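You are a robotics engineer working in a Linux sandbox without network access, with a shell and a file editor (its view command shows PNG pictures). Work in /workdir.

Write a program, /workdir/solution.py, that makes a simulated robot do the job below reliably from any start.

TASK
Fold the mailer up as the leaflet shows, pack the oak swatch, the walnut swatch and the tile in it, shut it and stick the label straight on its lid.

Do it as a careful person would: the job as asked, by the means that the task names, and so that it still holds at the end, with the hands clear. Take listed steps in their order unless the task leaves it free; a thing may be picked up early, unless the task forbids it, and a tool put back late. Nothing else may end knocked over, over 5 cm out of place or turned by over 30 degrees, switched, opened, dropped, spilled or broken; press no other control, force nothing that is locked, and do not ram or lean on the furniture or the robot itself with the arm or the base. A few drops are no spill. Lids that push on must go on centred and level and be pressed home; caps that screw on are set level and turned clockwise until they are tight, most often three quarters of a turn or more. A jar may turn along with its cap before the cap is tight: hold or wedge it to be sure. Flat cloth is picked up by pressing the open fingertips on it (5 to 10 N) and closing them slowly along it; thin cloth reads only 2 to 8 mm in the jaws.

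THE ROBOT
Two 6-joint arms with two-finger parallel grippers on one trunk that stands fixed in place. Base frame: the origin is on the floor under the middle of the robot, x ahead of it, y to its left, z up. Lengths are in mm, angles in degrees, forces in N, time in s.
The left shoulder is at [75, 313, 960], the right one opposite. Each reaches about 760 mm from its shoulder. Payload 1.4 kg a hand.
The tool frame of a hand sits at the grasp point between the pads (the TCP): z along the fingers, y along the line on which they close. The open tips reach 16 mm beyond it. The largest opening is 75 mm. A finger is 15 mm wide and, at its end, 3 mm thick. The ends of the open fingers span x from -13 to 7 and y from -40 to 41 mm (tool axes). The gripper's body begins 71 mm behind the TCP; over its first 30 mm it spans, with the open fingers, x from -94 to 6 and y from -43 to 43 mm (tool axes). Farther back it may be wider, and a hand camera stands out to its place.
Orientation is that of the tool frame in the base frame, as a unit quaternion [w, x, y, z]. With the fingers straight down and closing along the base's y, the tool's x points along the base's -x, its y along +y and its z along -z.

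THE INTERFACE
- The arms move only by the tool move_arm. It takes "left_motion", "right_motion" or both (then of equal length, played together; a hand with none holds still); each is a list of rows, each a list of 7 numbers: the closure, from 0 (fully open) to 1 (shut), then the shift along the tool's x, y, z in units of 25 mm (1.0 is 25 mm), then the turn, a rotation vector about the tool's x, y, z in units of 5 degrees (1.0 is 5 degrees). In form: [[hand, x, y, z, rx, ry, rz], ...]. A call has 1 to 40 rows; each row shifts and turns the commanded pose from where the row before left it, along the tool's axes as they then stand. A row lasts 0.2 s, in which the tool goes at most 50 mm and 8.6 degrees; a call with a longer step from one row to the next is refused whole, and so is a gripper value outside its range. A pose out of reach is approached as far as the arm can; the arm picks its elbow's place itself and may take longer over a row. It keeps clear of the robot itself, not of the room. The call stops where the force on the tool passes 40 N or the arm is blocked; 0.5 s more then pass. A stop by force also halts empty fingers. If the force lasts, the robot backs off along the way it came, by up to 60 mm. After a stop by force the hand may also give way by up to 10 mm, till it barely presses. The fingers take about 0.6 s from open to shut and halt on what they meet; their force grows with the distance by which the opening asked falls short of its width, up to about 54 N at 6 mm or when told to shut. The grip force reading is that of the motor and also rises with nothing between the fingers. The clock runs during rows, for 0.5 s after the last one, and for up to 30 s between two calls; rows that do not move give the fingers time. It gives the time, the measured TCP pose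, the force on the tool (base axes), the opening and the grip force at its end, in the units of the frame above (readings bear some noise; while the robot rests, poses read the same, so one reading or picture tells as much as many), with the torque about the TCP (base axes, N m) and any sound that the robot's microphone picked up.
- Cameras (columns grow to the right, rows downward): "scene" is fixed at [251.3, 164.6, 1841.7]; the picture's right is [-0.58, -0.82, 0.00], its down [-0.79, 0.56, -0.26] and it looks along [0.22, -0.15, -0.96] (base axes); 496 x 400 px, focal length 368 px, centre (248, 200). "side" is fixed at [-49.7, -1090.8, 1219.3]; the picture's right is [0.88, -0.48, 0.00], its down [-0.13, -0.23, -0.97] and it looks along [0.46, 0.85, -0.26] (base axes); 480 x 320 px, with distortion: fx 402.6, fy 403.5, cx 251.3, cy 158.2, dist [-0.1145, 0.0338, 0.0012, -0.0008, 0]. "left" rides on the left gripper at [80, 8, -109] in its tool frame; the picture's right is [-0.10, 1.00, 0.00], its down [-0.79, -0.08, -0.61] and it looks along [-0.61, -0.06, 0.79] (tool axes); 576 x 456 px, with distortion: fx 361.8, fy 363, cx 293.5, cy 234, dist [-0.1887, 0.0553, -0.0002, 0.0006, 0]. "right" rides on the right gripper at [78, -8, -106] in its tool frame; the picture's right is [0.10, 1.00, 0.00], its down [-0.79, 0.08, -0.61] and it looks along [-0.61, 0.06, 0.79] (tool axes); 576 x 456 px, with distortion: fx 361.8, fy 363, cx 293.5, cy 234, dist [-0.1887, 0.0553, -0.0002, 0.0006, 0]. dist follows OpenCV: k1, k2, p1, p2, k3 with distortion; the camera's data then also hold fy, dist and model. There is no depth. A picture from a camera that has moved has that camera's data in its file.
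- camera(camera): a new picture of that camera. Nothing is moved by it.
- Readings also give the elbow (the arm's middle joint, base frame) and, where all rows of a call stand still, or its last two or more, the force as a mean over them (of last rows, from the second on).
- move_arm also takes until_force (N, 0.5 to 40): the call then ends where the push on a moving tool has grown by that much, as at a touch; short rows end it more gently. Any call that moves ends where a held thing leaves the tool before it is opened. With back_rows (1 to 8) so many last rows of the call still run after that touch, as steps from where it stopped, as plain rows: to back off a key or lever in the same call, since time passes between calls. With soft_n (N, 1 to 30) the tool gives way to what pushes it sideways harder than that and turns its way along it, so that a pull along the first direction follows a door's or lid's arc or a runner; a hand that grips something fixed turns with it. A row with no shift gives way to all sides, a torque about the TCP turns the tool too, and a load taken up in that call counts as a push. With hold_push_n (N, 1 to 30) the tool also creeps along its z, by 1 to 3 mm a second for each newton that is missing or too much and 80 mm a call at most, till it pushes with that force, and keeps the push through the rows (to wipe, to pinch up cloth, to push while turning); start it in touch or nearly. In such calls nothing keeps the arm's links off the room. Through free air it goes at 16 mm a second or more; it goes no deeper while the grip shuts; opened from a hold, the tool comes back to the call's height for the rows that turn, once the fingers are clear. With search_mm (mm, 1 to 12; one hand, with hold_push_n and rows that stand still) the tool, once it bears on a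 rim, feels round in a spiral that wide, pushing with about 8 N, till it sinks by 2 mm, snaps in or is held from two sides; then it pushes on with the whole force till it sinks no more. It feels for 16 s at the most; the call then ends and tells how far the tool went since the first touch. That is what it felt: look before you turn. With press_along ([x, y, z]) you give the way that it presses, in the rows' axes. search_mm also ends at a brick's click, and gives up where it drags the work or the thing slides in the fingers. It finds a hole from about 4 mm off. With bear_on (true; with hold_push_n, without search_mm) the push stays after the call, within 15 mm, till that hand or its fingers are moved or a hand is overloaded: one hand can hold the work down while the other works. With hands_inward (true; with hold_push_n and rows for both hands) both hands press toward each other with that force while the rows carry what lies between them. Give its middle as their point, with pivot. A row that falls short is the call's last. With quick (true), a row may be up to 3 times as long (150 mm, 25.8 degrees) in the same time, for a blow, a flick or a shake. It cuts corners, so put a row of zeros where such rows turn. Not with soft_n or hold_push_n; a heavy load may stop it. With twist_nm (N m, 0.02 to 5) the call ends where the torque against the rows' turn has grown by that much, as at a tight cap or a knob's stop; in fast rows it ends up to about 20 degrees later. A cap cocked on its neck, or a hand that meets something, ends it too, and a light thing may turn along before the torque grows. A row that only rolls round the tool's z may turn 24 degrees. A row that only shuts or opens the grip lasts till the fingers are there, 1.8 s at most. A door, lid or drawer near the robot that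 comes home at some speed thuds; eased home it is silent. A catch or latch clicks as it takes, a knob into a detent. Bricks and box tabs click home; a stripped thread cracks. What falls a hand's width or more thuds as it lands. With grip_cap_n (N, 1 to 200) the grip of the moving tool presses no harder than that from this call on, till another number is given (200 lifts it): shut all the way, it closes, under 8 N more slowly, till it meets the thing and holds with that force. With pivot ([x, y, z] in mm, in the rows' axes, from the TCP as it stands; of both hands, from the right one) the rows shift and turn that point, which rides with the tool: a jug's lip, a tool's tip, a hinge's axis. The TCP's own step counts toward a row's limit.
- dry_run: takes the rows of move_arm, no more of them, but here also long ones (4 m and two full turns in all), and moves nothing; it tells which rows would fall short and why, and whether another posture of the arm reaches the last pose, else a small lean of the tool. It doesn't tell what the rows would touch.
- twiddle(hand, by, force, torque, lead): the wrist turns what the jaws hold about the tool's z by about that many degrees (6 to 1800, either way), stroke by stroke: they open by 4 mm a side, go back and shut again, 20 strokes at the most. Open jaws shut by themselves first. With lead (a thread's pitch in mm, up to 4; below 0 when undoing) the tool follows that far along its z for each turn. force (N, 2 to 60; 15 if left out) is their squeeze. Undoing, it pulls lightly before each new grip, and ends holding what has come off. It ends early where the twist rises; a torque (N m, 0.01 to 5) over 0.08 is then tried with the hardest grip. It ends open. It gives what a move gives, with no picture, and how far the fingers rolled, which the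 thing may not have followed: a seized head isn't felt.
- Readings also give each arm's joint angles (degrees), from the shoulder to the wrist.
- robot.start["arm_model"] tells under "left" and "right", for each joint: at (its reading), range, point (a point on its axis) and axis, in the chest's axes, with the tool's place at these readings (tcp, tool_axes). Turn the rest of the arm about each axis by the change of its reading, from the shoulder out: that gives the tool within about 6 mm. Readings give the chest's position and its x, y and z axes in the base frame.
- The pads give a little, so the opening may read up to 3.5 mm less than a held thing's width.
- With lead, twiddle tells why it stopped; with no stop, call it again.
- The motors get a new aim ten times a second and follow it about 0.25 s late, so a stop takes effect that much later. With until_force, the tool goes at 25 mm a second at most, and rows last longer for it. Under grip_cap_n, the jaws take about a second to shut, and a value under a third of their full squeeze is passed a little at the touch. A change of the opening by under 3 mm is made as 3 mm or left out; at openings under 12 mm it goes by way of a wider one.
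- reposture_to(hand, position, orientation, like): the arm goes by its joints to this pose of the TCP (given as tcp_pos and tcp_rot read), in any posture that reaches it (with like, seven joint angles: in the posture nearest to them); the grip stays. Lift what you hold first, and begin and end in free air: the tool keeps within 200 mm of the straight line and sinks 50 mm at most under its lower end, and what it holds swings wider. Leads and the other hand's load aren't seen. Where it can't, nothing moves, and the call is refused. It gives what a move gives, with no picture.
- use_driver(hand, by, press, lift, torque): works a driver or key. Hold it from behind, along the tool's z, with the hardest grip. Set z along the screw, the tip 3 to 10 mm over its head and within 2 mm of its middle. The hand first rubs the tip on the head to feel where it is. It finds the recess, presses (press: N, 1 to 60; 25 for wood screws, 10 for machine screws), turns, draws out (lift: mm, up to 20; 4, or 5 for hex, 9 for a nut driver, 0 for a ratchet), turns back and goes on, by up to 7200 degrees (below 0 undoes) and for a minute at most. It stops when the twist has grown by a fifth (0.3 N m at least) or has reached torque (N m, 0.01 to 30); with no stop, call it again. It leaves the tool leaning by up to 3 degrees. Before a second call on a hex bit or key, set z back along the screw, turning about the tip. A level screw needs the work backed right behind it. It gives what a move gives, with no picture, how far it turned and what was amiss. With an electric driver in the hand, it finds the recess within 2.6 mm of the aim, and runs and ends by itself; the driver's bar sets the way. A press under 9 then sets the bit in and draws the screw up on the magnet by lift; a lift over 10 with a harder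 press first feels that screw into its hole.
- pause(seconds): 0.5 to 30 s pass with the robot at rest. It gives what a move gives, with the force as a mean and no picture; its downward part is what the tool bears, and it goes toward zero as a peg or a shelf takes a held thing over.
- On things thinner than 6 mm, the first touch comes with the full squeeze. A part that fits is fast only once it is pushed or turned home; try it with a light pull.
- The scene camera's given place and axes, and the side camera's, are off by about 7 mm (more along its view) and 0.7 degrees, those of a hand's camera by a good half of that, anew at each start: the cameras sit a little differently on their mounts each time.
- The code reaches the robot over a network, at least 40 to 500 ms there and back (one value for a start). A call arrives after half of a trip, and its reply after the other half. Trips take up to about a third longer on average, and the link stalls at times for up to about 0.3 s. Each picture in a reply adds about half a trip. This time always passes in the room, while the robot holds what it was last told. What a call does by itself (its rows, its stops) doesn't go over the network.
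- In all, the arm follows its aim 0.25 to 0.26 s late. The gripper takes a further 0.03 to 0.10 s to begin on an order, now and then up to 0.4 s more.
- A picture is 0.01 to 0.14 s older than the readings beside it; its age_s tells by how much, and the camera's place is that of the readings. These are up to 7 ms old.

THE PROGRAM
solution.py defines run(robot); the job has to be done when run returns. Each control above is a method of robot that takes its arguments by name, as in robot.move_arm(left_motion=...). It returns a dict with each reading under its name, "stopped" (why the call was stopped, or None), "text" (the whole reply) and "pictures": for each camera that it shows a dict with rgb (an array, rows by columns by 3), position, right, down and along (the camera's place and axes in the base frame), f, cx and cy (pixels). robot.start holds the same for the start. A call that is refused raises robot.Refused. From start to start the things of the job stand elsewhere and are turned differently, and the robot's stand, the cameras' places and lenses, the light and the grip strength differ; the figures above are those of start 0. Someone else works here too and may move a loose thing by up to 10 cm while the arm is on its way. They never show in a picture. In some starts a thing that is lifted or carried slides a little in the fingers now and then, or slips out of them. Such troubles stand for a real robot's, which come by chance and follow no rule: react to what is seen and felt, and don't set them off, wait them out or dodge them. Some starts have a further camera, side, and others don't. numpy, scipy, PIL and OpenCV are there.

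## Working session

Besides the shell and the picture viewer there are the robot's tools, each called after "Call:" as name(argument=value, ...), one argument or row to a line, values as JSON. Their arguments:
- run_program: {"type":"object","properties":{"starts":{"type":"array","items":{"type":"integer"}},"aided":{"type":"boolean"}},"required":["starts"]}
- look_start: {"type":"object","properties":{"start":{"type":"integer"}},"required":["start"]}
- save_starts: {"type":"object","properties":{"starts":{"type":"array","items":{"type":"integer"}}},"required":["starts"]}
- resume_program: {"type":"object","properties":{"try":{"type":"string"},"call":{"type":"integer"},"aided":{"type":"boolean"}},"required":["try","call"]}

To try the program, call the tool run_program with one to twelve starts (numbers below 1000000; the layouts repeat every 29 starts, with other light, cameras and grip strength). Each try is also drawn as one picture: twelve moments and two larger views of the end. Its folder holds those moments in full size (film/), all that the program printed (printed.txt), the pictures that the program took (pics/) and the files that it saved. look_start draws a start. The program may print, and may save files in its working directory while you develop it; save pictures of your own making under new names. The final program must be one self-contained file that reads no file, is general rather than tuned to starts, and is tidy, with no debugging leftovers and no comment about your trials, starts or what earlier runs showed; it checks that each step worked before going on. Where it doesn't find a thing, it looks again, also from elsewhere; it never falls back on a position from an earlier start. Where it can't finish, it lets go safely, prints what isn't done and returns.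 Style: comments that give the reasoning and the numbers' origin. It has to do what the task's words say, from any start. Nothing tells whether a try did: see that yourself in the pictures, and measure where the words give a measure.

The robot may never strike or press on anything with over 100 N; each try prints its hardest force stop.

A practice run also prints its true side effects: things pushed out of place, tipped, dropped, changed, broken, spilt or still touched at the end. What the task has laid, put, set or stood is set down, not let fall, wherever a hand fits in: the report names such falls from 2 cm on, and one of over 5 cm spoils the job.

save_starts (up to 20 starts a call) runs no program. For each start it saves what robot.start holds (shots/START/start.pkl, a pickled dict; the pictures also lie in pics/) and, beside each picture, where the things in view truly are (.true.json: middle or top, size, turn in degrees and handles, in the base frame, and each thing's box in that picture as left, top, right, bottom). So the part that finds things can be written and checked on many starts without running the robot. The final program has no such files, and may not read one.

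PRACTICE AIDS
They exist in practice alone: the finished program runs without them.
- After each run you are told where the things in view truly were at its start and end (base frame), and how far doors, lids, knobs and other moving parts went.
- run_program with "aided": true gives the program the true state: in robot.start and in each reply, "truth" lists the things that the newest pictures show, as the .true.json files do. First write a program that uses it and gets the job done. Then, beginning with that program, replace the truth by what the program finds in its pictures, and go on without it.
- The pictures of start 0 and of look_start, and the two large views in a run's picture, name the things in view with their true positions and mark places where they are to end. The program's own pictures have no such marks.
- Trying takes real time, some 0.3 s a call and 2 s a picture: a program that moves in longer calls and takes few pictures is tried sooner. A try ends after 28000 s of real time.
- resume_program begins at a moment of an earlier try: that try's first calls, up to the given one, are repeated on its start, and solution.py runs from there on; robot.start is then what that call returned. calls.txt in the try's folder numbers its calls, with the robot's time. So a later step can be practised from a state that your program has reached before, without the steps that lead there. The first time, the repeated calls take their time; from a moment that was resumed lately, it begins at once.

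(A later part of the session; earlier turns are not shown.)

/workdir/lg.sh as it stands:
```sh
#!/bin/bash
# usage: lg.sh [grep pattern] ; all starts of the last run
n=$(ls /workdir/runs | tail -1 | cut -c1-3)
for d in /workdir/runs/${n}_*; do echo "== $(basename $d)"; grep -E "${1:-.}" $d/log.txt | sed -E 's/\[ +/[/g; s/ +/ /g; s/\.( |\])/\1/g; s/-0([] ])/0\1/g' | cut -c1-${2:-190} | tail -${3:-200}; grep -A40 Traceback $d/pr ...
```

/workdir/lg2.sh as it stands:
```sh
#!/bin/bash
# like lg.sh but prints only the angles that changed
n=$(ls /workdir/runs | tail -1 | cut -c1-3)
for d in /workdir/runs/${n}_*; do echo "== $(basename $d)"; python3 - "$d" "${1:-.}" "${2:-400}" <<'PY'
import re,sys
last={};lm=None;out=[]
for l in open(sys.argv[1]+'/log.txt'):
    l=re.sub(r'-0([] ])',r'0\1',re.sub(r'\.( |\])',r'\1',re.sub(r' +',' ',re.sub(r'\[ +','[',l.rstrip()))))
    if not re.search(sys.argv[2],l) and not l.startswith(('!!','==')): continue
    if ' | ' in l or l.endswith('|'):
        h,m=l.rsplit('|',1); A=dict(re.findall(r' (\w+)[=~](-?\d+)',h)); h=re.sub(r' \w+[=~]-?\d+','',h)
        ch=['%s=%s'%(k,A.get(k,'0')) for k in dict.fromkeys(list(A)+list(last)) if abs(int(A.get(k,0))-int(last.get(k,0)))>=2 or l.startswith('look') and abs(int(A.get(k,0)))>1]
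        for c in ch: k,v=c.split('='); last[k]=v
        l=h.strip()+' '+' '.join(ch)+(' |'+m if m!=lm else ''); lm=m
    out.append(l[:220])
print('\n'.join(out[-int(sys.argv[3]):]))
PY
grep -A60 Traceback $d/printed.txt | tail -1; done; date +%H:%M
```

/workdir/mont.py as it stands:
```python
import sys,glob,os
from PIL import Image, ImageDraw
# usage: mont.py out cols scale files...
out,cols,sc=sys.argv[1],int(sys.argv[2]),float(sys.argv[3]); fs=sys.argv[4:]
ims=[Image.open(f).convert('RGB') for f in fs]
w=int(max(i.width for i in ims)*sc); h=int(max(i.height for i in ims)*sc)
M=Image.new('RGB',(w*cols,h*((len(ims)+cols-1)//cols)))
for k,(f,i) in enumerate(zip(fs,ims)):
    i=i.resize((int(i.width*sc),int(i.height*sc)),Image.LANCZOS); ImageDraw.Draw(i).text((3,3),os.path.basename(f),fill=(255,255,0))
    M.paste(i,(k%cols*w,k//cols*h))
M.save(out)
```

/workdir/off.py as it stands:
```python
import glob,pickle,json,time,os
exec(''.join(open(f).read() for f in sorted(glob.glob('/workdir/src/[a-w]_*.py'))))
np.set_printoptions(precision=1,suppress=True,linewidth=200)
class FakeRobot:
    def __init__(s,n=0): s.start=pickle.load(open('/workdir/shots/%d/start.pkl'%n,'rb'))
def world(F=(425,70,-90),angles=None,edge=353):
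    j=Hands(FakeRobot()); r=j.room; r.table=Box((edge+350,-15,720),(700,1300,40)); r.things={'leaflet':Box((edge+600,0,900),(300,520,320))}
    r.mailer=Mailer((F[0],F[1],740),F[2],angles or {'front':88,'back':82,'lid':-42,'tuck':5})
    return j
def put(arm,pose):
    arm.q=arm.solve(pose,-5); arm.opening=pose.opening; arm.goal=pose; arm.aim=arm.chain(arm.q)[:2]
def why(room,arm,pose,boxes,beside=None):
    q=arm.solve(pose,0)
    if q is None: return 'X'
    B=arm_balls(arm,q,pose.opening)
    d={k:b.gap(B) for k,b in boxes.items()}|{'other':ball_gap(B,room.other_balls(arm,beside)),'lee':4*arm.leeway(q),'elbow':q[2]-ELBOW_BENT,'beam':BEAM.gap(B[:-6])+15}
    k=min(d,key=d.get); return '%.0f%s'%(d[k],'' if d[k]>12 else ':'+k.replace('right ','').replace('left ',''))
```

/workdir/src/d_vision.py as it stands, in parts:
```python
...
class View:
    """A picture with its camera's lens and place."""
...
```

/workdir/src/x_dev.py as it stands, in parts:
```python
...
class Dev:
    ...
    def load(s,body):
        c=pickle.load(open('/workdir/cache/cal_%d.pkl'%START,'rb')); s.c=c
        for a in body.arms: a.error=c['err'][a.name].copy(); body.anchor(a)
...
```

Call:
resume_program(
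  try="053_start0",
  call=538,
  aided=true,
)

```text
start 0: the program ran to its end; ended at 1100 s after 67 calls; force stops 0; side effects: none; picture: runs/061_start0/film.png
truly, at the start (base frame, mm): mailer middle [438.0, -3.0, 741.0], turned -88.0 degrees; oak swatch middle [640.0, 194.0, 748.0], turned 129.0 degrees; mailer inside top [442.0, -2.0, 743.0], turned -88.0 degrees; walnut swatch middle [683.0, 360.0, 748.0], turned 10.0 degrees; tile middle [446.0, 298.0, 748.0], turned 61.0 degrees; label middle [642.0, -330.0, 815.0], turned -105.0 degrees; mailer front wall middle [350.0, -5.0, 741.0], turned to -0.0 degrees (shut 90.0, open 0.0); mailer right front ear middle [355.0, -120.0, 741.0], turned to -0.0 degrees (shut 90.0, open 0.0); mailer left front ear middle [348.0, 110.0, 741.0], turned to -0.0 degrees (shut 90.0, open 0.0); mailer right outer wall middle [442.0, -127.0, 741.0], turned to -0.0 degrees (shut 90.0, open 0.0); mailer right wall top middle [443.0, -162.0, 741.0], turned to 0.0 degrees (shut 90.0, open 0.0); mailer right inner wall middle [444.0, -197.0, 741.0], turned to 0.0 degrees (shut 90.0, open 0.0); mailer left outer wall middle [434.0, 122.0, 741.0], turned to -0.0 degrees (shut 90.0, open 0.0); mailer back wall middle [526.0, 0.0, 741.0], turned to -0.0 degrees (shut 90.0, open 0.0); mailer right back ear middle [528.0, -115.0, 741.0], turned to 0.0 degrees (shut 90.0, open 0.0); mailer left wall top middle [433.0, 157.0, 741.0], turned to 0.0 degrees (shut 90.0, open 0.0)
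truly, at the end (base frame, mm): label middle [418.0, 7.0, 804.0], turned -95.0 degrees; mailer left wall top middle [426.0, 99.0, 804.0], turned to 91.4 degrees (shut 90.0, open 0.0); mailer right wall top middle [413.0, -81.0, 805.0], turned to 84.5 degrees (shut 90.0, open 0.0); mailer right front ear middle [382.0, -79.0, 772.0], turned to 89.5 degrees (shut 90.0, open 0.0); mailer left outer wall middle [426.0, 102.0, 773.0], turned to 89.6 degrees (shut 90.0, open 0.0); mailer right outer wall middle [413.0, -85.0, 773.0], turned to 89.6 degrees (shut 90.0, open 0.0); mailer left inner wall middle [426.0, 95.0, 773.0], turned to 87.9 degrees (shut 90.0, open 0.0); mailer left lid wing middle [426.0, 91.0, 779.0], turned to 89.9 degrees (shut 90.0, open 0.0); mailer right inner wall middle [414.0, -77.0, 774.0], turned to 94.8 degrees (shut 90.0, open 0.0); mailer right lid wing middle [415.0, -73.0, 779.0], turned to 90.3 degrees (shut 90.0, open 0.0); mailer front wall middle [363.0, 13.0, 773.0], turned to 89.3 degrees (shut 90.0, open 0.0); mailer tuck flap middle [366.0, 13.0, 773.0], turned to 88.7 degrees (shut 90.0, open 0.0); mailer lid middle [420.0, 9.0, 803.0], turned to 90.9 degrees (shut 90.0, open 0.0); label feeder middle [688.0, -342.0, 777.0], turned -105.0 degrees; mailer back wall middle [475.0, 5.0, 773.0], turned to 91.1 degrees (shut 90.0, open 0.0)
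truly, parts that move: mailer front wall turns from 90 (shut) to 0 (open) degrees: -0 at the start, -0 to 89.3 on the way, 89.3 at the end; mailer right front ear turns from 90 (shut) to 0 (open) degrees: -0 at the start, -0 to 89.5 on the way, 89.5 at the end; mailer left front ear turns from 90 (shut) to 0 (open) degrees: -0 at the start, -0 to -0 on the way, -0 at the end; mailer right outer wall turns from 90 (shut) to 0 (open) degrees: -0 at the start, -0 to 89.6 on the way, 89.6 at the end; mailer right wall top turns from 90 (shut) to 0 (open) degrees: 0 at the start, 0 to 84.6 on the way, 84.5 at the end; mailer right inner wall turns from 90 (shut) to 0 (open) degrees: 0 at the start, 0 to 94.8 on the way, 94.8 at the end; mailer left outer wall turns from 90 (shut) to 0 (open) degrees: -0 at the start, -0 to 89.6 on the way, 89.6 at the end; mailer back wall turns from 90 (shut) to 0 (open) degrees: -0 at the start, -0 to 91.2 on the way, 91.1 at the end
```

```bash
cd /workdir && ./lg2.sh "take_l|lay_l|press|settled" 40; python3 mont.py v/a.png 3 .75 $(ls runs/061_start0/pics/*.png | tail -9)
```

```text
== 061_start0
#542 settled r [343 193 81] e[-1 0 0] F[1 0 1] o30 F=89 B=91 RFe=90 LFe=90 RBe=90 LBe=90 Ro=90 Lo=90 Rt=85 Lt=92 Ri=95 Li=88 lid=91 tuck=89 Rw=90 Lw=90 | 421 8 741 y-94 t0
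#543 take_label r [348 222 80] e[-1 -1 -1] F[0 -2 1] o30 
#544 settled r [350 223 80] e[0 1 -1] F[0 -2 0] o30 
#545 take_label r [349 221 80] e[0 3 -1] F[1 3 1] o0 
#546 take_label r [328 228 172] e[1 6 4] F[1 0 -1] o0 
== held [307.5 247.1 152 ] -102.0 42 [860.0, 923.0] feeder [688.0, -342.0, 777.0]
== {'end': 1, 'side': 1, 'skew': 0} 22
== saved held at call 547 t 996.4
#550 settled r [31 -19 131] e[0 0 0] F[1 0 0] o0 
#551 lay_label r [32 -17 91] e[1 0 1] F[1 0 1] o0 
#552 settled r [31 -16 91] e[0 0 0] F[0 0 1] o0 
== [1 0.1 82 ] -93.0 27 [805.0, 839.0] feeder [688.0, -342.0, 777.0]
#554 lay_label r [31 -21 69] e[0 1 0] F[-1 0 1] o0 
== [2.1 -0.9 70 ] -95.0 3 [805.0, 816.0] feeder [688.0, -342.0, 777.0]
#557 press l [-14 9 78] e[-1 3 2] F[0 0 0] o0 
#558 settled l [-13 6 74] e[0 0 -2] F[0 -1 0] o0 
#559 press l [-13 6 70] e[0 0 0] F[-1 0 8] o0 
#560 lay_label r [32 -19 72] e[1 0 -4] F[-1 0 -2] o14 
== [2.1 -1.9 68 ] -95.0 11 [802.0, 813.0] feeder [688.0, -342.0, 777.0]
#562 lay_label r [51 -62 101] e[0 2 -5] F[-2 1 -2] o14 
== laid [2.1 -1.9 64 ] -95.0 2 [802.0, 806.0] feeder [688.0, -342.0, 777.0]
#569 settled l [5 5 75] e[0 0 0] F[-1 -1 1] o0 
== end [1.2 -2.9 64 ] -95.0 2 [803.0, 806.0] feeder [688.0, -342.0, 777.0]
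03:10
```

View /workdir/v/a.png

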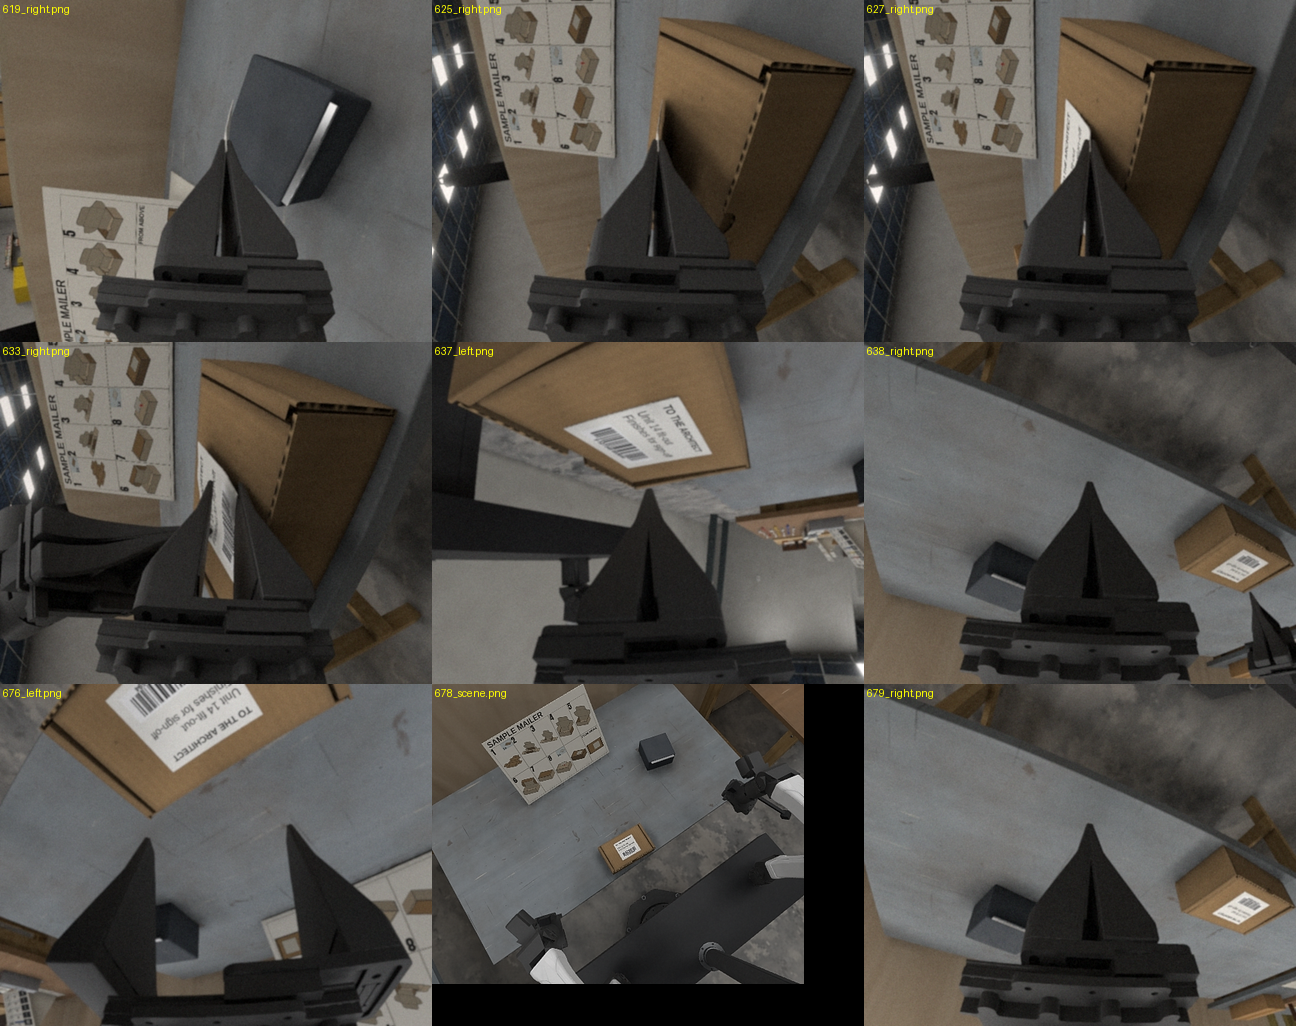

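```bash
cd /workdir && cat > t.py <<'E'
from off import *
from PIL import Image
ims=[]
a=cv2.imread('runs/053_start0/pics/600_right.png')[190:440,430:576]; ims.append(cv2.resize(a[::-1,::-1],None,fx=2.4,fy=2.4,interpolation=cv2.INTER_CUBIC))
a=cv2.imread('runs/061_start0/pics/627_right.png')[0:250,60:260]; ims.append(cv2.resize(np.ascontiguousarray(np.rot90(a,-1)),None,fx=3,fy=3,interpolation=cv2.INTER_CUBIC))
top=np.hstack(ims)
row=[]
for n in (0,3,7,12,16,19,22,25):
    s=pickle.load(open('shots/%d/start.pkl'%n,'rb')); v=View(s['pictures']['scene'])
    w=(v.light>np.percentile(v.light,93))&(v.warmth<.12)&(v.warmth>-.02)
    k=cv2.morphologyEx(w.astype(np.uint8),cv2.MORPH_CLOSE,np.ones((7,7))); c,l,st,ce=cv2.connectedComponentsWithStats(k)
    i=1+np.argmax(st[1:,4]*(ce[1:,1]<250)); x,y=np.clip(ce[i].astype(int)-(90,70),0,(496-180,400-140))
    row.append(cv2.resize(v.rgb[y:y+140,x:x+180,::-1],(275,214),interpolation=cv2.INTER_CUBIC))
b=np.vstack([np.hstack(row[:4]),np.hstack(row[4:])])
cv2.imwrite('v/a.png',np.vstack([top[:,:1100],b]))
E
python3 t.py
```

```text
(no output)
```

View /workdir/v/a.png

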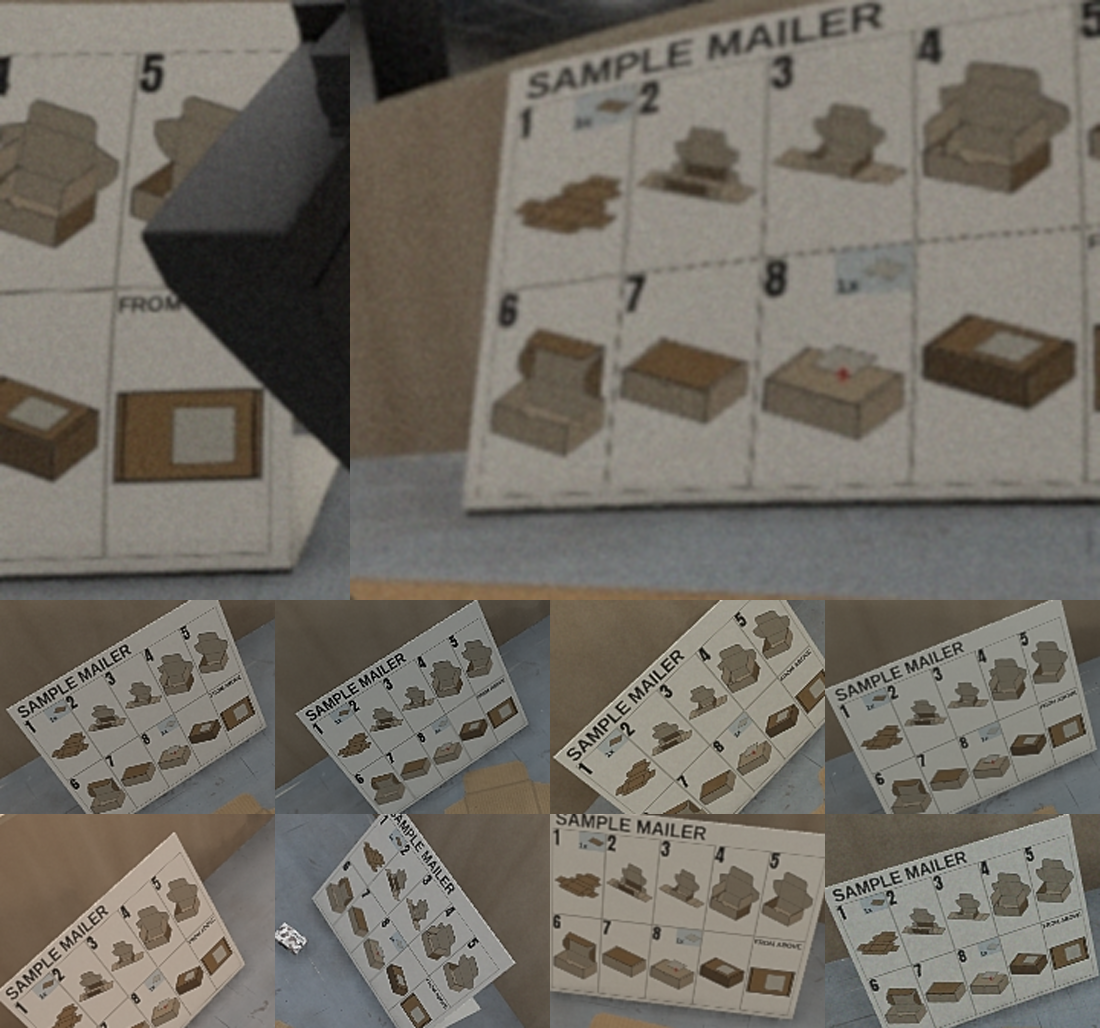

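Call:
save_starts(
  starts=[29,30,31,32,33,34,35,36,37,38,39,40,41,42,43,44,45,46,47,48],
)

```text
shots/29: start.pkl, pics/000_scene.true.json, pics/000_right.true.json, pics/000_left.true.json, pics/000_side.true.json
shots/30: start.pkl, pics/000_scene.true.json, pics/000_right.true.json, pics/000_left.true.json, pics/000_side.true.json
shots/31: start.pkl, pics/000_scene.true.json, pics/000_right.true.json, pics/000_left.true.json, pics/000_side.true.json
shots/32: start.pkl, pics/000_scene.true.json, pics/000_right.true.json, pics/000_left.true.json, pics/000_side.true.json
shots/33: start.pkl, pics/000_scene.true.json, pics/000_right.true.json, pics/000_left.true.json, pics/000_side.true.json
shots/34: start.pkl, pics/000_scene.true.json, pics/000_right.true.json, pics/000_left.true.json, pics/000_side.true.json
shots/35: start.pkl, pics/000_scene.true.json, pics/000_right.true.json, pics/000_left.true.json, pics/000_side.true.json
shots/36: start.pkl, pics/000_scene.true.json, pics/000_right.true.json, pics/000_left.true.json, pics/000_side.true.json
shots/37: start.pkl, pics/000_scene.true.json, pics/000_right.true.json, pics/000_left.true.json, pics/000_side.true.json
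shots/38: start.pkl, pics/000_scene.true.json, pics/000_right.true.json, pics/000_left.true.json, pics/000_side.true.json
shots/39: start.pkl, pics/000_scene.true.json, pics/000_right.true.json, pics/000_left.true.json, pics/000_side.true.json
shots/40: start.pkl, pics/000_scene.true.json, pics/000_right.true.json, pics/000_left.true.json, pics/000_side.true.json
shots/41: start.pkl, pics/000_scene.true.json, pics/000_right.true.json, pics/000_left.true.json, pics/000_side.true.json
shots/42: start.pkl, pics/000_scene.true.json, pics/000_right.true.json, pics/000_left.true.json, pics/000_side.true.json
shots/43: start.pkl, pics/000_scene.true.json, pics/000_right.true.json, pics/000_left.true.json, pics/000_side.true.json
shots/44: start.pkl, pics/000_scene.true.json, pics/000_right.true.json, pics/000_left.true.json, pics/000_side.true.json
shots/45: start.pkl, pics/000_scene.true.json, pics/000_right.true.json, pics/000_left.true.json, pics/000_side.true.json
shots/46: start.pkl, pics/000_scene.true.json, pics/000_right.true.json, pics/000_left.true.json, pics/000_side.true.json
shots/47: start.pkl, pics/000_scene.true.json, pics/000_right.true.json, pics/000_left.true.json, pics/000_side.true.json
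shots/48: start.pkl, pics/000_scene.true.json, pics/000_right.true.json, pics/000_left.true.json, pics/000_side.true.json
```

```bash
cd /workdir && ls shots | wc -l; python3 mont.py v/a.png 4 .8 $(for n in 30 31 32 33 35 37 38 41 43 45 46 48; do echo shots/$n/pics/000_scene.png; done)
```

```text
49
```

View /workdir/v/a.png

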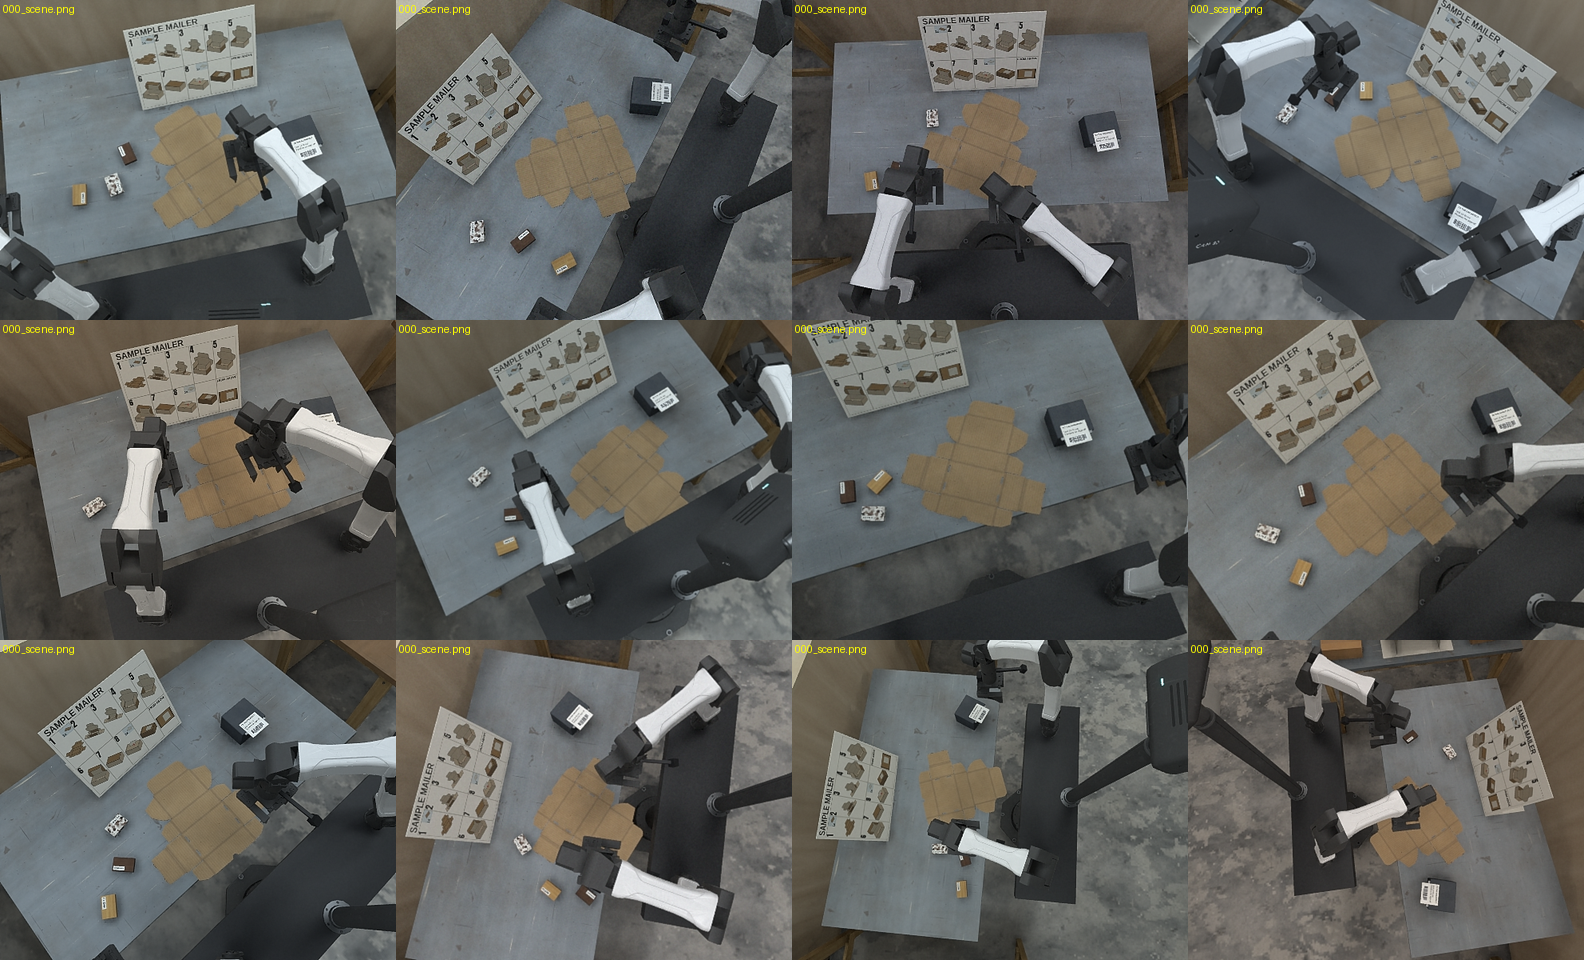

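```bash
cd /workdir && grep -l "calibrate(" e*.py cal*.py; cat $(grep -l "calibrate(" e*.py | tail -1); python3 - <<'E'
import json,pickle,numpy as np
for n in (0,29,1,30,2,31,3,32):
    T={t['name']:t for t in json.load(open('/workdir/shots/%d/pics/000_scene.true.json'%n))['things']}
    s=pickle.load(open('/workdir/shots/%d/start.pkl'%n,'rb')); p=s['pictures']['scene']
    print(n,T.get('mailer',{}).get('centre'),T.get('mailer',{}).get('yaw'),T.get('label',{}).get('centre'),np.round(p['position']),round(p['f']),p.get('dist'),s['left_tcp_pos'],s['right_tcp_pos'])
P=np.array([[*pickle.load(open('/workdir/shots/%d/start.pkl'%n,'rb'))['pictures']['scene']['position'],pickle.load(open('/workdir/shots/%d/start.pkl'%n,'rb'))['pictures']['scene']['f']] for n in range(49)]); print(P.min(0),P.max(0))
for k in ('left','right'):
    P=np.array([pickle.load(open('/workdir/shots/%d/start.pkl'%n,'rb'))[k+'_tcp_pos'] for n in range(49)]); print(P.min(0),P.max(0))
E
```

```text
0 [438.0, -3.0, 741.0] -88.0 [642.0, -330.0, 815.0] [ 251.  165. 1842.] 368 None [237.9, 489.3, 996.9] [267.0, -58.8, 954.8]
29 [438.0, -3.0, 741.0] -88.0 [642.0, -330.0, 815.0] [ 397.   95. 1789.] 412 None [318.1, 227.1, 954.5] [268.7, -52.3, 954.5]
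1 [424.0, -99.0, 741.0] -68.0 [449.0, -402.0, 815.0] [ 490.  104. 1821.] 333 None [355.0, 178.7, 955.8] [297.0, -153.1, 994.2]
30 [424.0, -99.0, 741.0] -68.0 [449.0, -402.0, 815.0] [  32.   28. 2170.] 550 None [321.9, 529.7, 955.1] [354.2, -172.8, 954.4]
2 [415.0, -8.0, 741.0] -42.0 [303.0, -319.0, 815.0] [ 245.  -64. 1849.] 443 None [364.1, 265.9, 954.0] [297.0, -403.7, 952.2]
31 [415.0, -8.0, 741.0] -42.0 [303.0, -319.0, 815.0] [ 218.  364. 1797.] 385 None [213.5, 513.5, 993.7] [297.6, -404.2, 951.8]
3 [475.0, 72.0, 741.0] -113.0 [528.0, -403.0, 815.0] [ 200.  181. 1856.] 328 None [366.8, 287.2, 954.0] [266.6, -56.8, 954.0]
32 [475.0, 71.0, 741.0] -113.0 [528.0, -403.0, 815.0] [ 304.   36. 1892.] 378 None [324.9, 225.3, 993.0] [271.5, -31.1, 987.0]
[ -40.1 -462.1 1738.9  293.4] [ 741.3  367.2 2209.2  549.5]
[201.4 130.2 953.1] [ 374.3  616.1 1028.4]
[ 254.8 -501.5  951.2] [ 354.2   23.1 1013.6]
```

```bash
cd /workdir && ls && wc -l src/* && cat mk.sh && cat src/a_geom.py src/b_arm.py
```

```text
avg.py
cache
cal.py
cal2.py
crop.py
e1.py
e10.py
e11.py
e12.py
e13.py
e14.py
e15.py
e16.py
e17.py
e18.py
e19.py
e2.py
e20.py
e21.py
e22.py
e23.py
e24.py
e25.py
e26.py
e27.py
e28.py
e29.py
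e3.py
e30.py
e31.py
e32.py
e33.py
e34.py
e4.py
e5.py
e6.py
e7.py
e8.py
e9.py
kin.py
last.sh
lg.sh
lg2.sh
lib0.py
mk.sh
mock.py
mont.py
off.py
p1.py
p2.py
pics
runs
shots
solution.py
src
start0
t.py
v
   67 src/a_geom.py
  278 src/b_arm.py
  173 src/c_model.py
  227 src/d_vision.py
  184 src/e_shape.py
  100 src/g_hands.py
  177 src/h_move.py
  174 src/i_fold.py
   44 src/j_pack.py
  123 src/k_shut.py
  104 src/l_label.py
  108 src/x_dev.py
 1759 total
#!/bin/bash
cd /workdir; cat src/[a-w]_*.py src/x_dev.py "$@" > solution.py; python3 -c "import ast;ast.parse(open('solution.py').read())"
import numpy as np
import cv2
from scipy.optimize import least_squares

# ---------------------------------------------------------------- geometry
# Lengths in mm, angles in degrees, forces in N.

X, Y, Z = np.eye(3)


class Trouble(Exception):
    """A step that could not be done."""


def vec(*numbers):
    return np.array(numbers, float)


def norm(v):
    return float(np.linalg.norm(v))


def unit(v):
    return np.asarray(v, float) / norm(v)


def sin(angle):
    return np.sin(np.radians(angle))


def cos(angle):
    return np.cos(np.radians(angle))


def bearing(v):
    return float(np.degrees(np.arctan2(v[1], v[0])))


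def wrap(angle, period=360):
    return (angle + period / 2) % period - period / 2


def turn(rotvec):
    """Rotation matrix of a rotation vector."""
    return cv2.Rodrigues(np.radians(np.asarray(rotvec, float)))[0]


def rotvec(R):
    """Rotation vector of a matrix (by way of the quaternion, which stays exact for small turns)."""
    v = vec(R[2, 1] - R[1, 2], R[0, 2] - R[2, 0], R[1, 0] - R[0, 1])
    angle = np.arctan2(norm(v), np.trace(R) - 1)
    if angle > 3:
        return np.degrees(cv2.Rodrigues(R)[0].ravel())
    return np.degrees(angle) * v / max(norm(v), 1e-12)


def from_quaternion(q):
    half = np.degrees(np.arctan2(norm(q[1:]), q[0]))
    return turn(2 * half * np.array(q[1:]) / max(norm(q[1:]), 1e-12))


def tool(heading, tilt=0, lean=0):
    """Tool axes, fingers down, with the camera behind and the jaws closing across the heading.

    tilt swings the tips toward the heading, lean swings them to its left (along the jaws)."""
    return turn(Z * heading) @ turn(X * lean) @ turn(-Y * tilt) @ np.diag([-1.0, 1.0, -1.0])


# ---------------------------------------------------------------- the arms

# Link lengths and joint ranges as robot.start["arm_model"] gives them.
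UPPER_ARM, FOREARM, WRIST, HAND, CRANK = 264.0, (245.0, 60.0), 74.0, 166.3, 44.0
JOINT_RANGE = np.array([[-148, 173], [-88, 118], [15, 175], [-88, 88], [2, 178], [-118, 118]], float)
JOINT_STIFFNESS = np.radians([80, 80, 80, 12, 12, 12])    # N m a degree, from push against sag
LOAD_FLEX = 1.3                 # a link's give under a push, against that fitted for its own weight
TIP = vec(0, 0, 16)             # the middle between the fingertips, from the TCP
TIP_HALF = 7.0                  # half a fingertip's width
FULL_OPENING = 75.0

# What the readings are off by, found anew in every run: joint zeros (6), give of the links under
# their weight (6), turn (3) and shift (3) of the shoulder, turn (3) and shift (3) of the camera.
ERROR_USUAL = np.r_[np.zeros(6), 0, .05, .05, .5, .7, 0, 0, -1, 0, 0, 0, 4, np.zeros(6)]
ERROR_SPREAD = np.r_[1, 1, 1, 3, 3, 3, .01, .1, .1, .4, .5, .01, .7, .7, .7, 12, 8, 8, .4, .4, .4, 5, 5, 7]


class Pose:
    """A place for the fingertips, with the jaws' opening and the push and moment they are to exert there."""

    def __init__(self, p, R, opening=0.0, push=(0, 0, 0), moment=(0, 0, 0)):
        self.p, self.R, self.opening = np.array(p, float), R, opening
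        self.push, self.moment = np.array(push, float), np.array(moment, float)

    def but(self, shift=(0, 0, 0), opening=None, push=(0, 0, 0), moment=(0, 0, 0)):
        return Pose(self.p + shift, self.R, self.opening if opening is None else opening, push, moment)

    def back(self, distance, opening=None):
        return self.but(-distance * self.R[:, 2], opening)

    def swung(self, centre, turned):
        """This pose turned about a point by a rotation vector."""
        R = turn(turned)
        return Pose(centre + R @ (self.p - centre), R @ self.R, self.opening)

    def toward(self, other, t):
        p, opening, push, moment = (getattr(self, name) * (1 - t) + getattr(other, name) * t
                                    for name in ("p", "opening", "push", "moment"))
        return Pose(p, self.R @ turn(t * rotvec(self.R.T @ other.R)), opening, push, moment)


class Arm:
    """One arm's kinematics, as read by its motors and as they truly are."""

    def __init__(self, name):
        self.name = name
        self.side = 1 if name == "left" else -1
        self.shoulder = vec(60, 300 * self.side, 960)
        self.error = ERROR_USUAL.copy()
        self.q = None           # joint readings
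        self.aim = None         # TCP pose last commanded
        self.goal = None        # the Pose that this was meant to give
        self.trim = np.zeros(6)  # added to the joints' aim against friction and load
        self.opening = FULL_OPENING

    def home(self):
        """Out of the other arm's and the scene camera's way."""
        return Pose((290, self.side * 360, 930), tool(-self.side * 20, 10))

    def outward(self, p):
        """The heading from the shoulder to p, and how far that is."""
        return bearing(p - self.shoulder), norm((p - self.shoulder)[:2])

    def chain(self, q):
        """TCP, tool axes and each joint's point and axis."""
        s = -self.side
        R, p = np.eye(3), self.shoulder
        links = (vec(20, 0, 0), Z * UPPER_ARM, vec(FOREARM[0], 0, FOREARM[1]), X * WRIST, X * 0,
                 vec(HAND, 0, -CRANK))
        points, axes = [], []
        for axis, angle, link in zip((s * Z, Y, Y, Y, -s * Z, s * X), q - vec(0, 0, 90, 0, 90, 0), links):
            points.append(p)
            axes.append(R @ axis)
            R = R @ turn(axis * angle)
            p = p + R @ link
        return p, R @ np.array([-Z, Y, X]).T, np.array(points), np.array(axes)

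    def joints(self, p, R):
        """Joint angles that put the TCP there, elbow up; None if it is too far."""
        z = R[:, 2]
        centre = p - HAND * z - CRANK * R[:, 0] - self.shoulder
        swing = bearing(centre)
        out, across = vec(cos(swing), sin(swing), 0), vec(-sin(swing), cos(swing), 0)
        link = z - across * (z @ across)
        if norm(link) < 1e-3:
            return None
        link = unit(link)
        wrist = centre - WRIST * link
        reach, fore = vec(wrist @ out - 20, wrist[2]), norm(FOREARM)
        d = norm(reach)
        if not 60 < d < UPPER_ARM + fore - 0.01:
            return None
        at_shoulder = np.degrees(np.arccos((UPPER_ARM ** 2 + d * d - fore ** 2) / (2 * UPPER_ARM * d)))
        at_elbow = np.degrees(np.arccos((UPPER_ARM ** 2 + fore ** 2 - d * d) / (2 * UPPER_ARM * fore)))
        lift = 90 - bearing(reach) - at_shoulder
        elbow = 180 + bearing(FOREARM) - at_elbow
        pitch = wrap(bearing((link @ out, -link[2])) - lift - elbow + 90)
        yaw = bearing((z @ link, z @ across))
        rest = np.cross(across, link)
        roll = bearing((rest @ R[:, 0], np.cross(rest, R[:, 0]) @ z))
        s = -self.side
        return vec(s * swing, lift, elbow, pitch, 90 - s * yaw, s * roll)

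    def weight_torques(self, q):
        """N m on each joint from about a kilogram each at the elbow, the wrist and the hand."""
        p, R, points, axes = self.chain(q)
        masses = ((points[2], 12, 2), (points[3], 10, 3), (p - R @ vec(CRANK, 0, 90), 9, 6))
        torques = np.zeros(6)
        for place, weight, count in masses:
            torques[:count] += (np.cross(place - points, -Z * weight) * axes).sum(1)[:count] / 1000
        return torques

    def truly(self, q, error=None, torques=None):
        """Where the TCP and the tool axes truly are at these readings."""
        e = self.error if error is None else error
        torques = self.weight_torques(q) if torques is None else torques
        p, R = self.chain(q + e[:6] + e[6:12] * torques)[:2]
        tilt, middle = turn(e[12:15]), vec(400, 0, 800)
        return middle + tilt @ (p - middle) + e[15:18], tilt @ R

    def solve(self, pose, spare=1.0):
        """The readings at which the fingertips truly are at the pose; None if out of reach."""
        e = self.error
        tilt, middle = turn(e[12:15]), vec(400, 0, 800)
        q = self.joints(middle + tilt.T @ (pose.p - pose.R @ TIP - e[15:18] - middle), tilt.T @ pose.R)
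        if q is None:
            return None
        q = q - e[:6] - e[6:12] * self.weight_torques(q)
        return q if self.leeway(q) >= spare else None

    @staticmethod
    def leeway(q):
        return float(min((q - JOINT_RANGE[:, 0]).min(), (JOINT_RANGE[:, 1] - q).min()))

    def load_torques(self, q, pose):
        """N m with which the joints exert the pose's push and moment."""
        p, R, points, axes = self.chain(q)
        return (np.cross(axes, p + R @ TIP - points) @ pose.push + axes @ pose.moment) / 1000

    def flex(self, q, pose):
        """Degrees by which the links give under that load, unseen by the motors."""
        return LOAD_FLEX * self.error[6:12] * self.load_torques(q, pose)

    def yielding(self, q, pose):
        """How far the soft joints must be aimed beyond q to exert that load."""
        return self.load_torques(q, pose) / JOINT_STIFFNESS + self.flex(q, pose)

    def at(self):
        """The fingertips' true pose now."""
        p, R = self.truly(self.q - (self.flex(self.q, self.goal) if self.goal else 0))
        return Pose(p + R @ TIP, R, self.opening)


class Body:
    """Both arms: turns poses of the fingertips into rows and keeps track of the readings."""

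    def __init__(self, robot):
        self.robot, self.heard = robot, ""
        self.left, self.right = self.arms = Arm("left"), Arm("right")
        self.read(robot.start)
        for arm in self.arms:
            self.anchor(arm)

    def other(self, arm):
        return self.right if arm is self.left else self.left

    def read(self, reply):
        self.reply = reply
        self.heard += str(reply.get("heard") or "")
        for arm in self.arms:
            arm.read_pose = np.array(reply[arm.name + "_tcp_pos"]), from_quaternion(reply[arm.name + "_tcp_rot"])
            arm.q = np.delete(reply[arm.name + "_joint angles"], 2)
            arm.opening = reply[arm.name + "_opening"]

    @staticmethod
    def anchor(arm):
        """Rows count from the last commanded pose; after a stop that is where the hand stands."""
        opening, arm.goal = arm.goal.opening if arm.goal else arm.opening, None
        arm.aim, arm.goal, arm.trim = arm.read_pose, arm.at().but(opening=opening), np.zeros(6)

    def play(self, tracks, rest=0, **options):
        """Send each arm through its list of (joint aims, opening). True if nothing stopped it."""
        count = max(len(track) for track in tracks.values()) + rest
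        for first in range(0, count, 40):
            motions = {}
            for arm, track in tracks.items():
                rows = motions[arm.name + "_motion"] = []
                for i in range(first, min(first + 40, count)):
                    q, opening = track[min(i, len(track) - 1)]
                    (p0, R0), (p1, R1) = arm.aim, arm.chain(q)[:2]
                    closure = float(np.clip(1 - opening / FULL_OPENING, 0, 1))
                    rows.append([closure, *(R0.T @ (p1 - p0) / 25).tolist(), *(rotvec(R0.T @ R1) / 5).tolist()])
                    arm.aim = p1, R1
            self.read(self.robot.move_arm(**motions, **options))
            short = [arm for arm in tracks
                     if any(arm.name in key and "out of reach" in key for key in self.reply)]
            if self.reply["stopped"] or short:
                for arm in self.arms if self.reply["stopped"] else short:
                    self.anchor(arm)
                return False
        return True

    def track(self, arm, poses, step):
        """Joint aims along straight lines through the poses, at most step mm a row."""
        track, here = [], arm.goal
        q = arm.joints(*arm.aim)
        for goal in poses:
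            count = int(np.ceil(max(1, norm(goal.p - here.p) / step, norm(rotvec(here.R.T @ goal.R)) / 7,
                                    norm(goal.push - here.push) / 5)))
            for i in range(1, count + 1):
                pose = here.toward(goal, i / count)
                aim = arm.solve(pose, spare=0)
                if aim is None:
                    raise Trouble("the %s hand can't reach %s" % (arm.name, np.round(pose.p)))
                aim = aim + arm.yielding(aim, pose) + arm.trim
                track += [(a, pose.opening) for a in self.between(arm, q, aim)]
                q = aim
            here = goal
        arm.goal = here
        return track

    @staticmethod
    def between(arm, q0, q1, step=45, angle=8):
        """Joint aims from q0 to q1, close enough for the limits of a row (50 mm, 8.6 degrees)."""
        count = 1
        while True:
            aims = [q0 + (q1 - q0) * i / count for i in range(count + 1)]
            poses = [arm.chain(q)[:2] for q in aims]
            worst = max(max(norm(b[0] - a[0]) / step, norm(rotvec(a[1].T @ b[1])) / angle)
                        for a, b in zip(poses, poses[1:]))
            if worst <= 1:
                return aims[1:]
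            count = max(count + 1, int(np.ceil(count * worst)))

    def move(self, arm, *poses, step=25, rest=0, **options):
        """Straight lines through the poses."""
        return self.play({arm: self.track(arm, poses, step)}, rest, **options)

    def move_both(self, goals, step=25, rest=0):
        """Straight lines for each arm, in step with each other."""
        tracks = {arm: self.track(arm, poses, step) for arm, poses in goals.items()}
        count = max(map(len, tracks.values()))
        return self.play({arm: [track[i * len(track) // count] for i in range(count)]
                          for arm, track in tracks.items()}, rest)

    def swing(self, arm, *poses, rest=0):
        """Through free air by the joints, which can't run into a joint's limit on the way."""
        q, track = arm.joints(*arm.aim), []
        for pose in poses:
            aim = arm.solve(pose, spare=0)
            if aim is None:
                raise Trouble("the %s hand can't reach %s" % (arm.name, np.round(pose.p)))
            track += [(a, pose.opening) for a in self.between(arm, q, aim)]
            q = aim
        arm.goal, arm.trim = poses[-1], np.zeros(6)
        return self.play({arm: track}, rest)

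    def settle(self, *arms, within=1.2, rounds=4, only=np.eye(3), most=25):
        """Aim beyond the goal by what friction and load keep the tips short of it; returns what is left.

        Tips that bear on something are only corrected along the given directions."""
        def miss(arm):
            return np.transpose(only) @ (only @ (arm.goal.p - arm.at().p))

        for _ in range(rounds):
            short = {arm: miss(arm) for arm in arms if norm(miss(arm)) > within}
            for arm, way in short.items():
                here = arm.at()
                wanted = arm.solve(Pose(here.p + way * min(1, most / norm(way)), arm.goal.R), spare=-3)
                now = arm.solve(here, spare=-3)
                if wanted is not None and now is not None:
                    trim = arm.trim + wanted - now
                    # At some 4 mm a newton, 35 mm keep the push on whatever blocks the tips under 10 N.
                    arm.trim = trim * min(1, 35 / max(norm(arm.chain(now + trim)[0] - arm.chain(now)[0]), 1))
            if not short or not self.move_both({arm: [arm.goal] for arm in short}, rest=1):
                break
        return max(norm(miss(arm)) for arm in arms)
```

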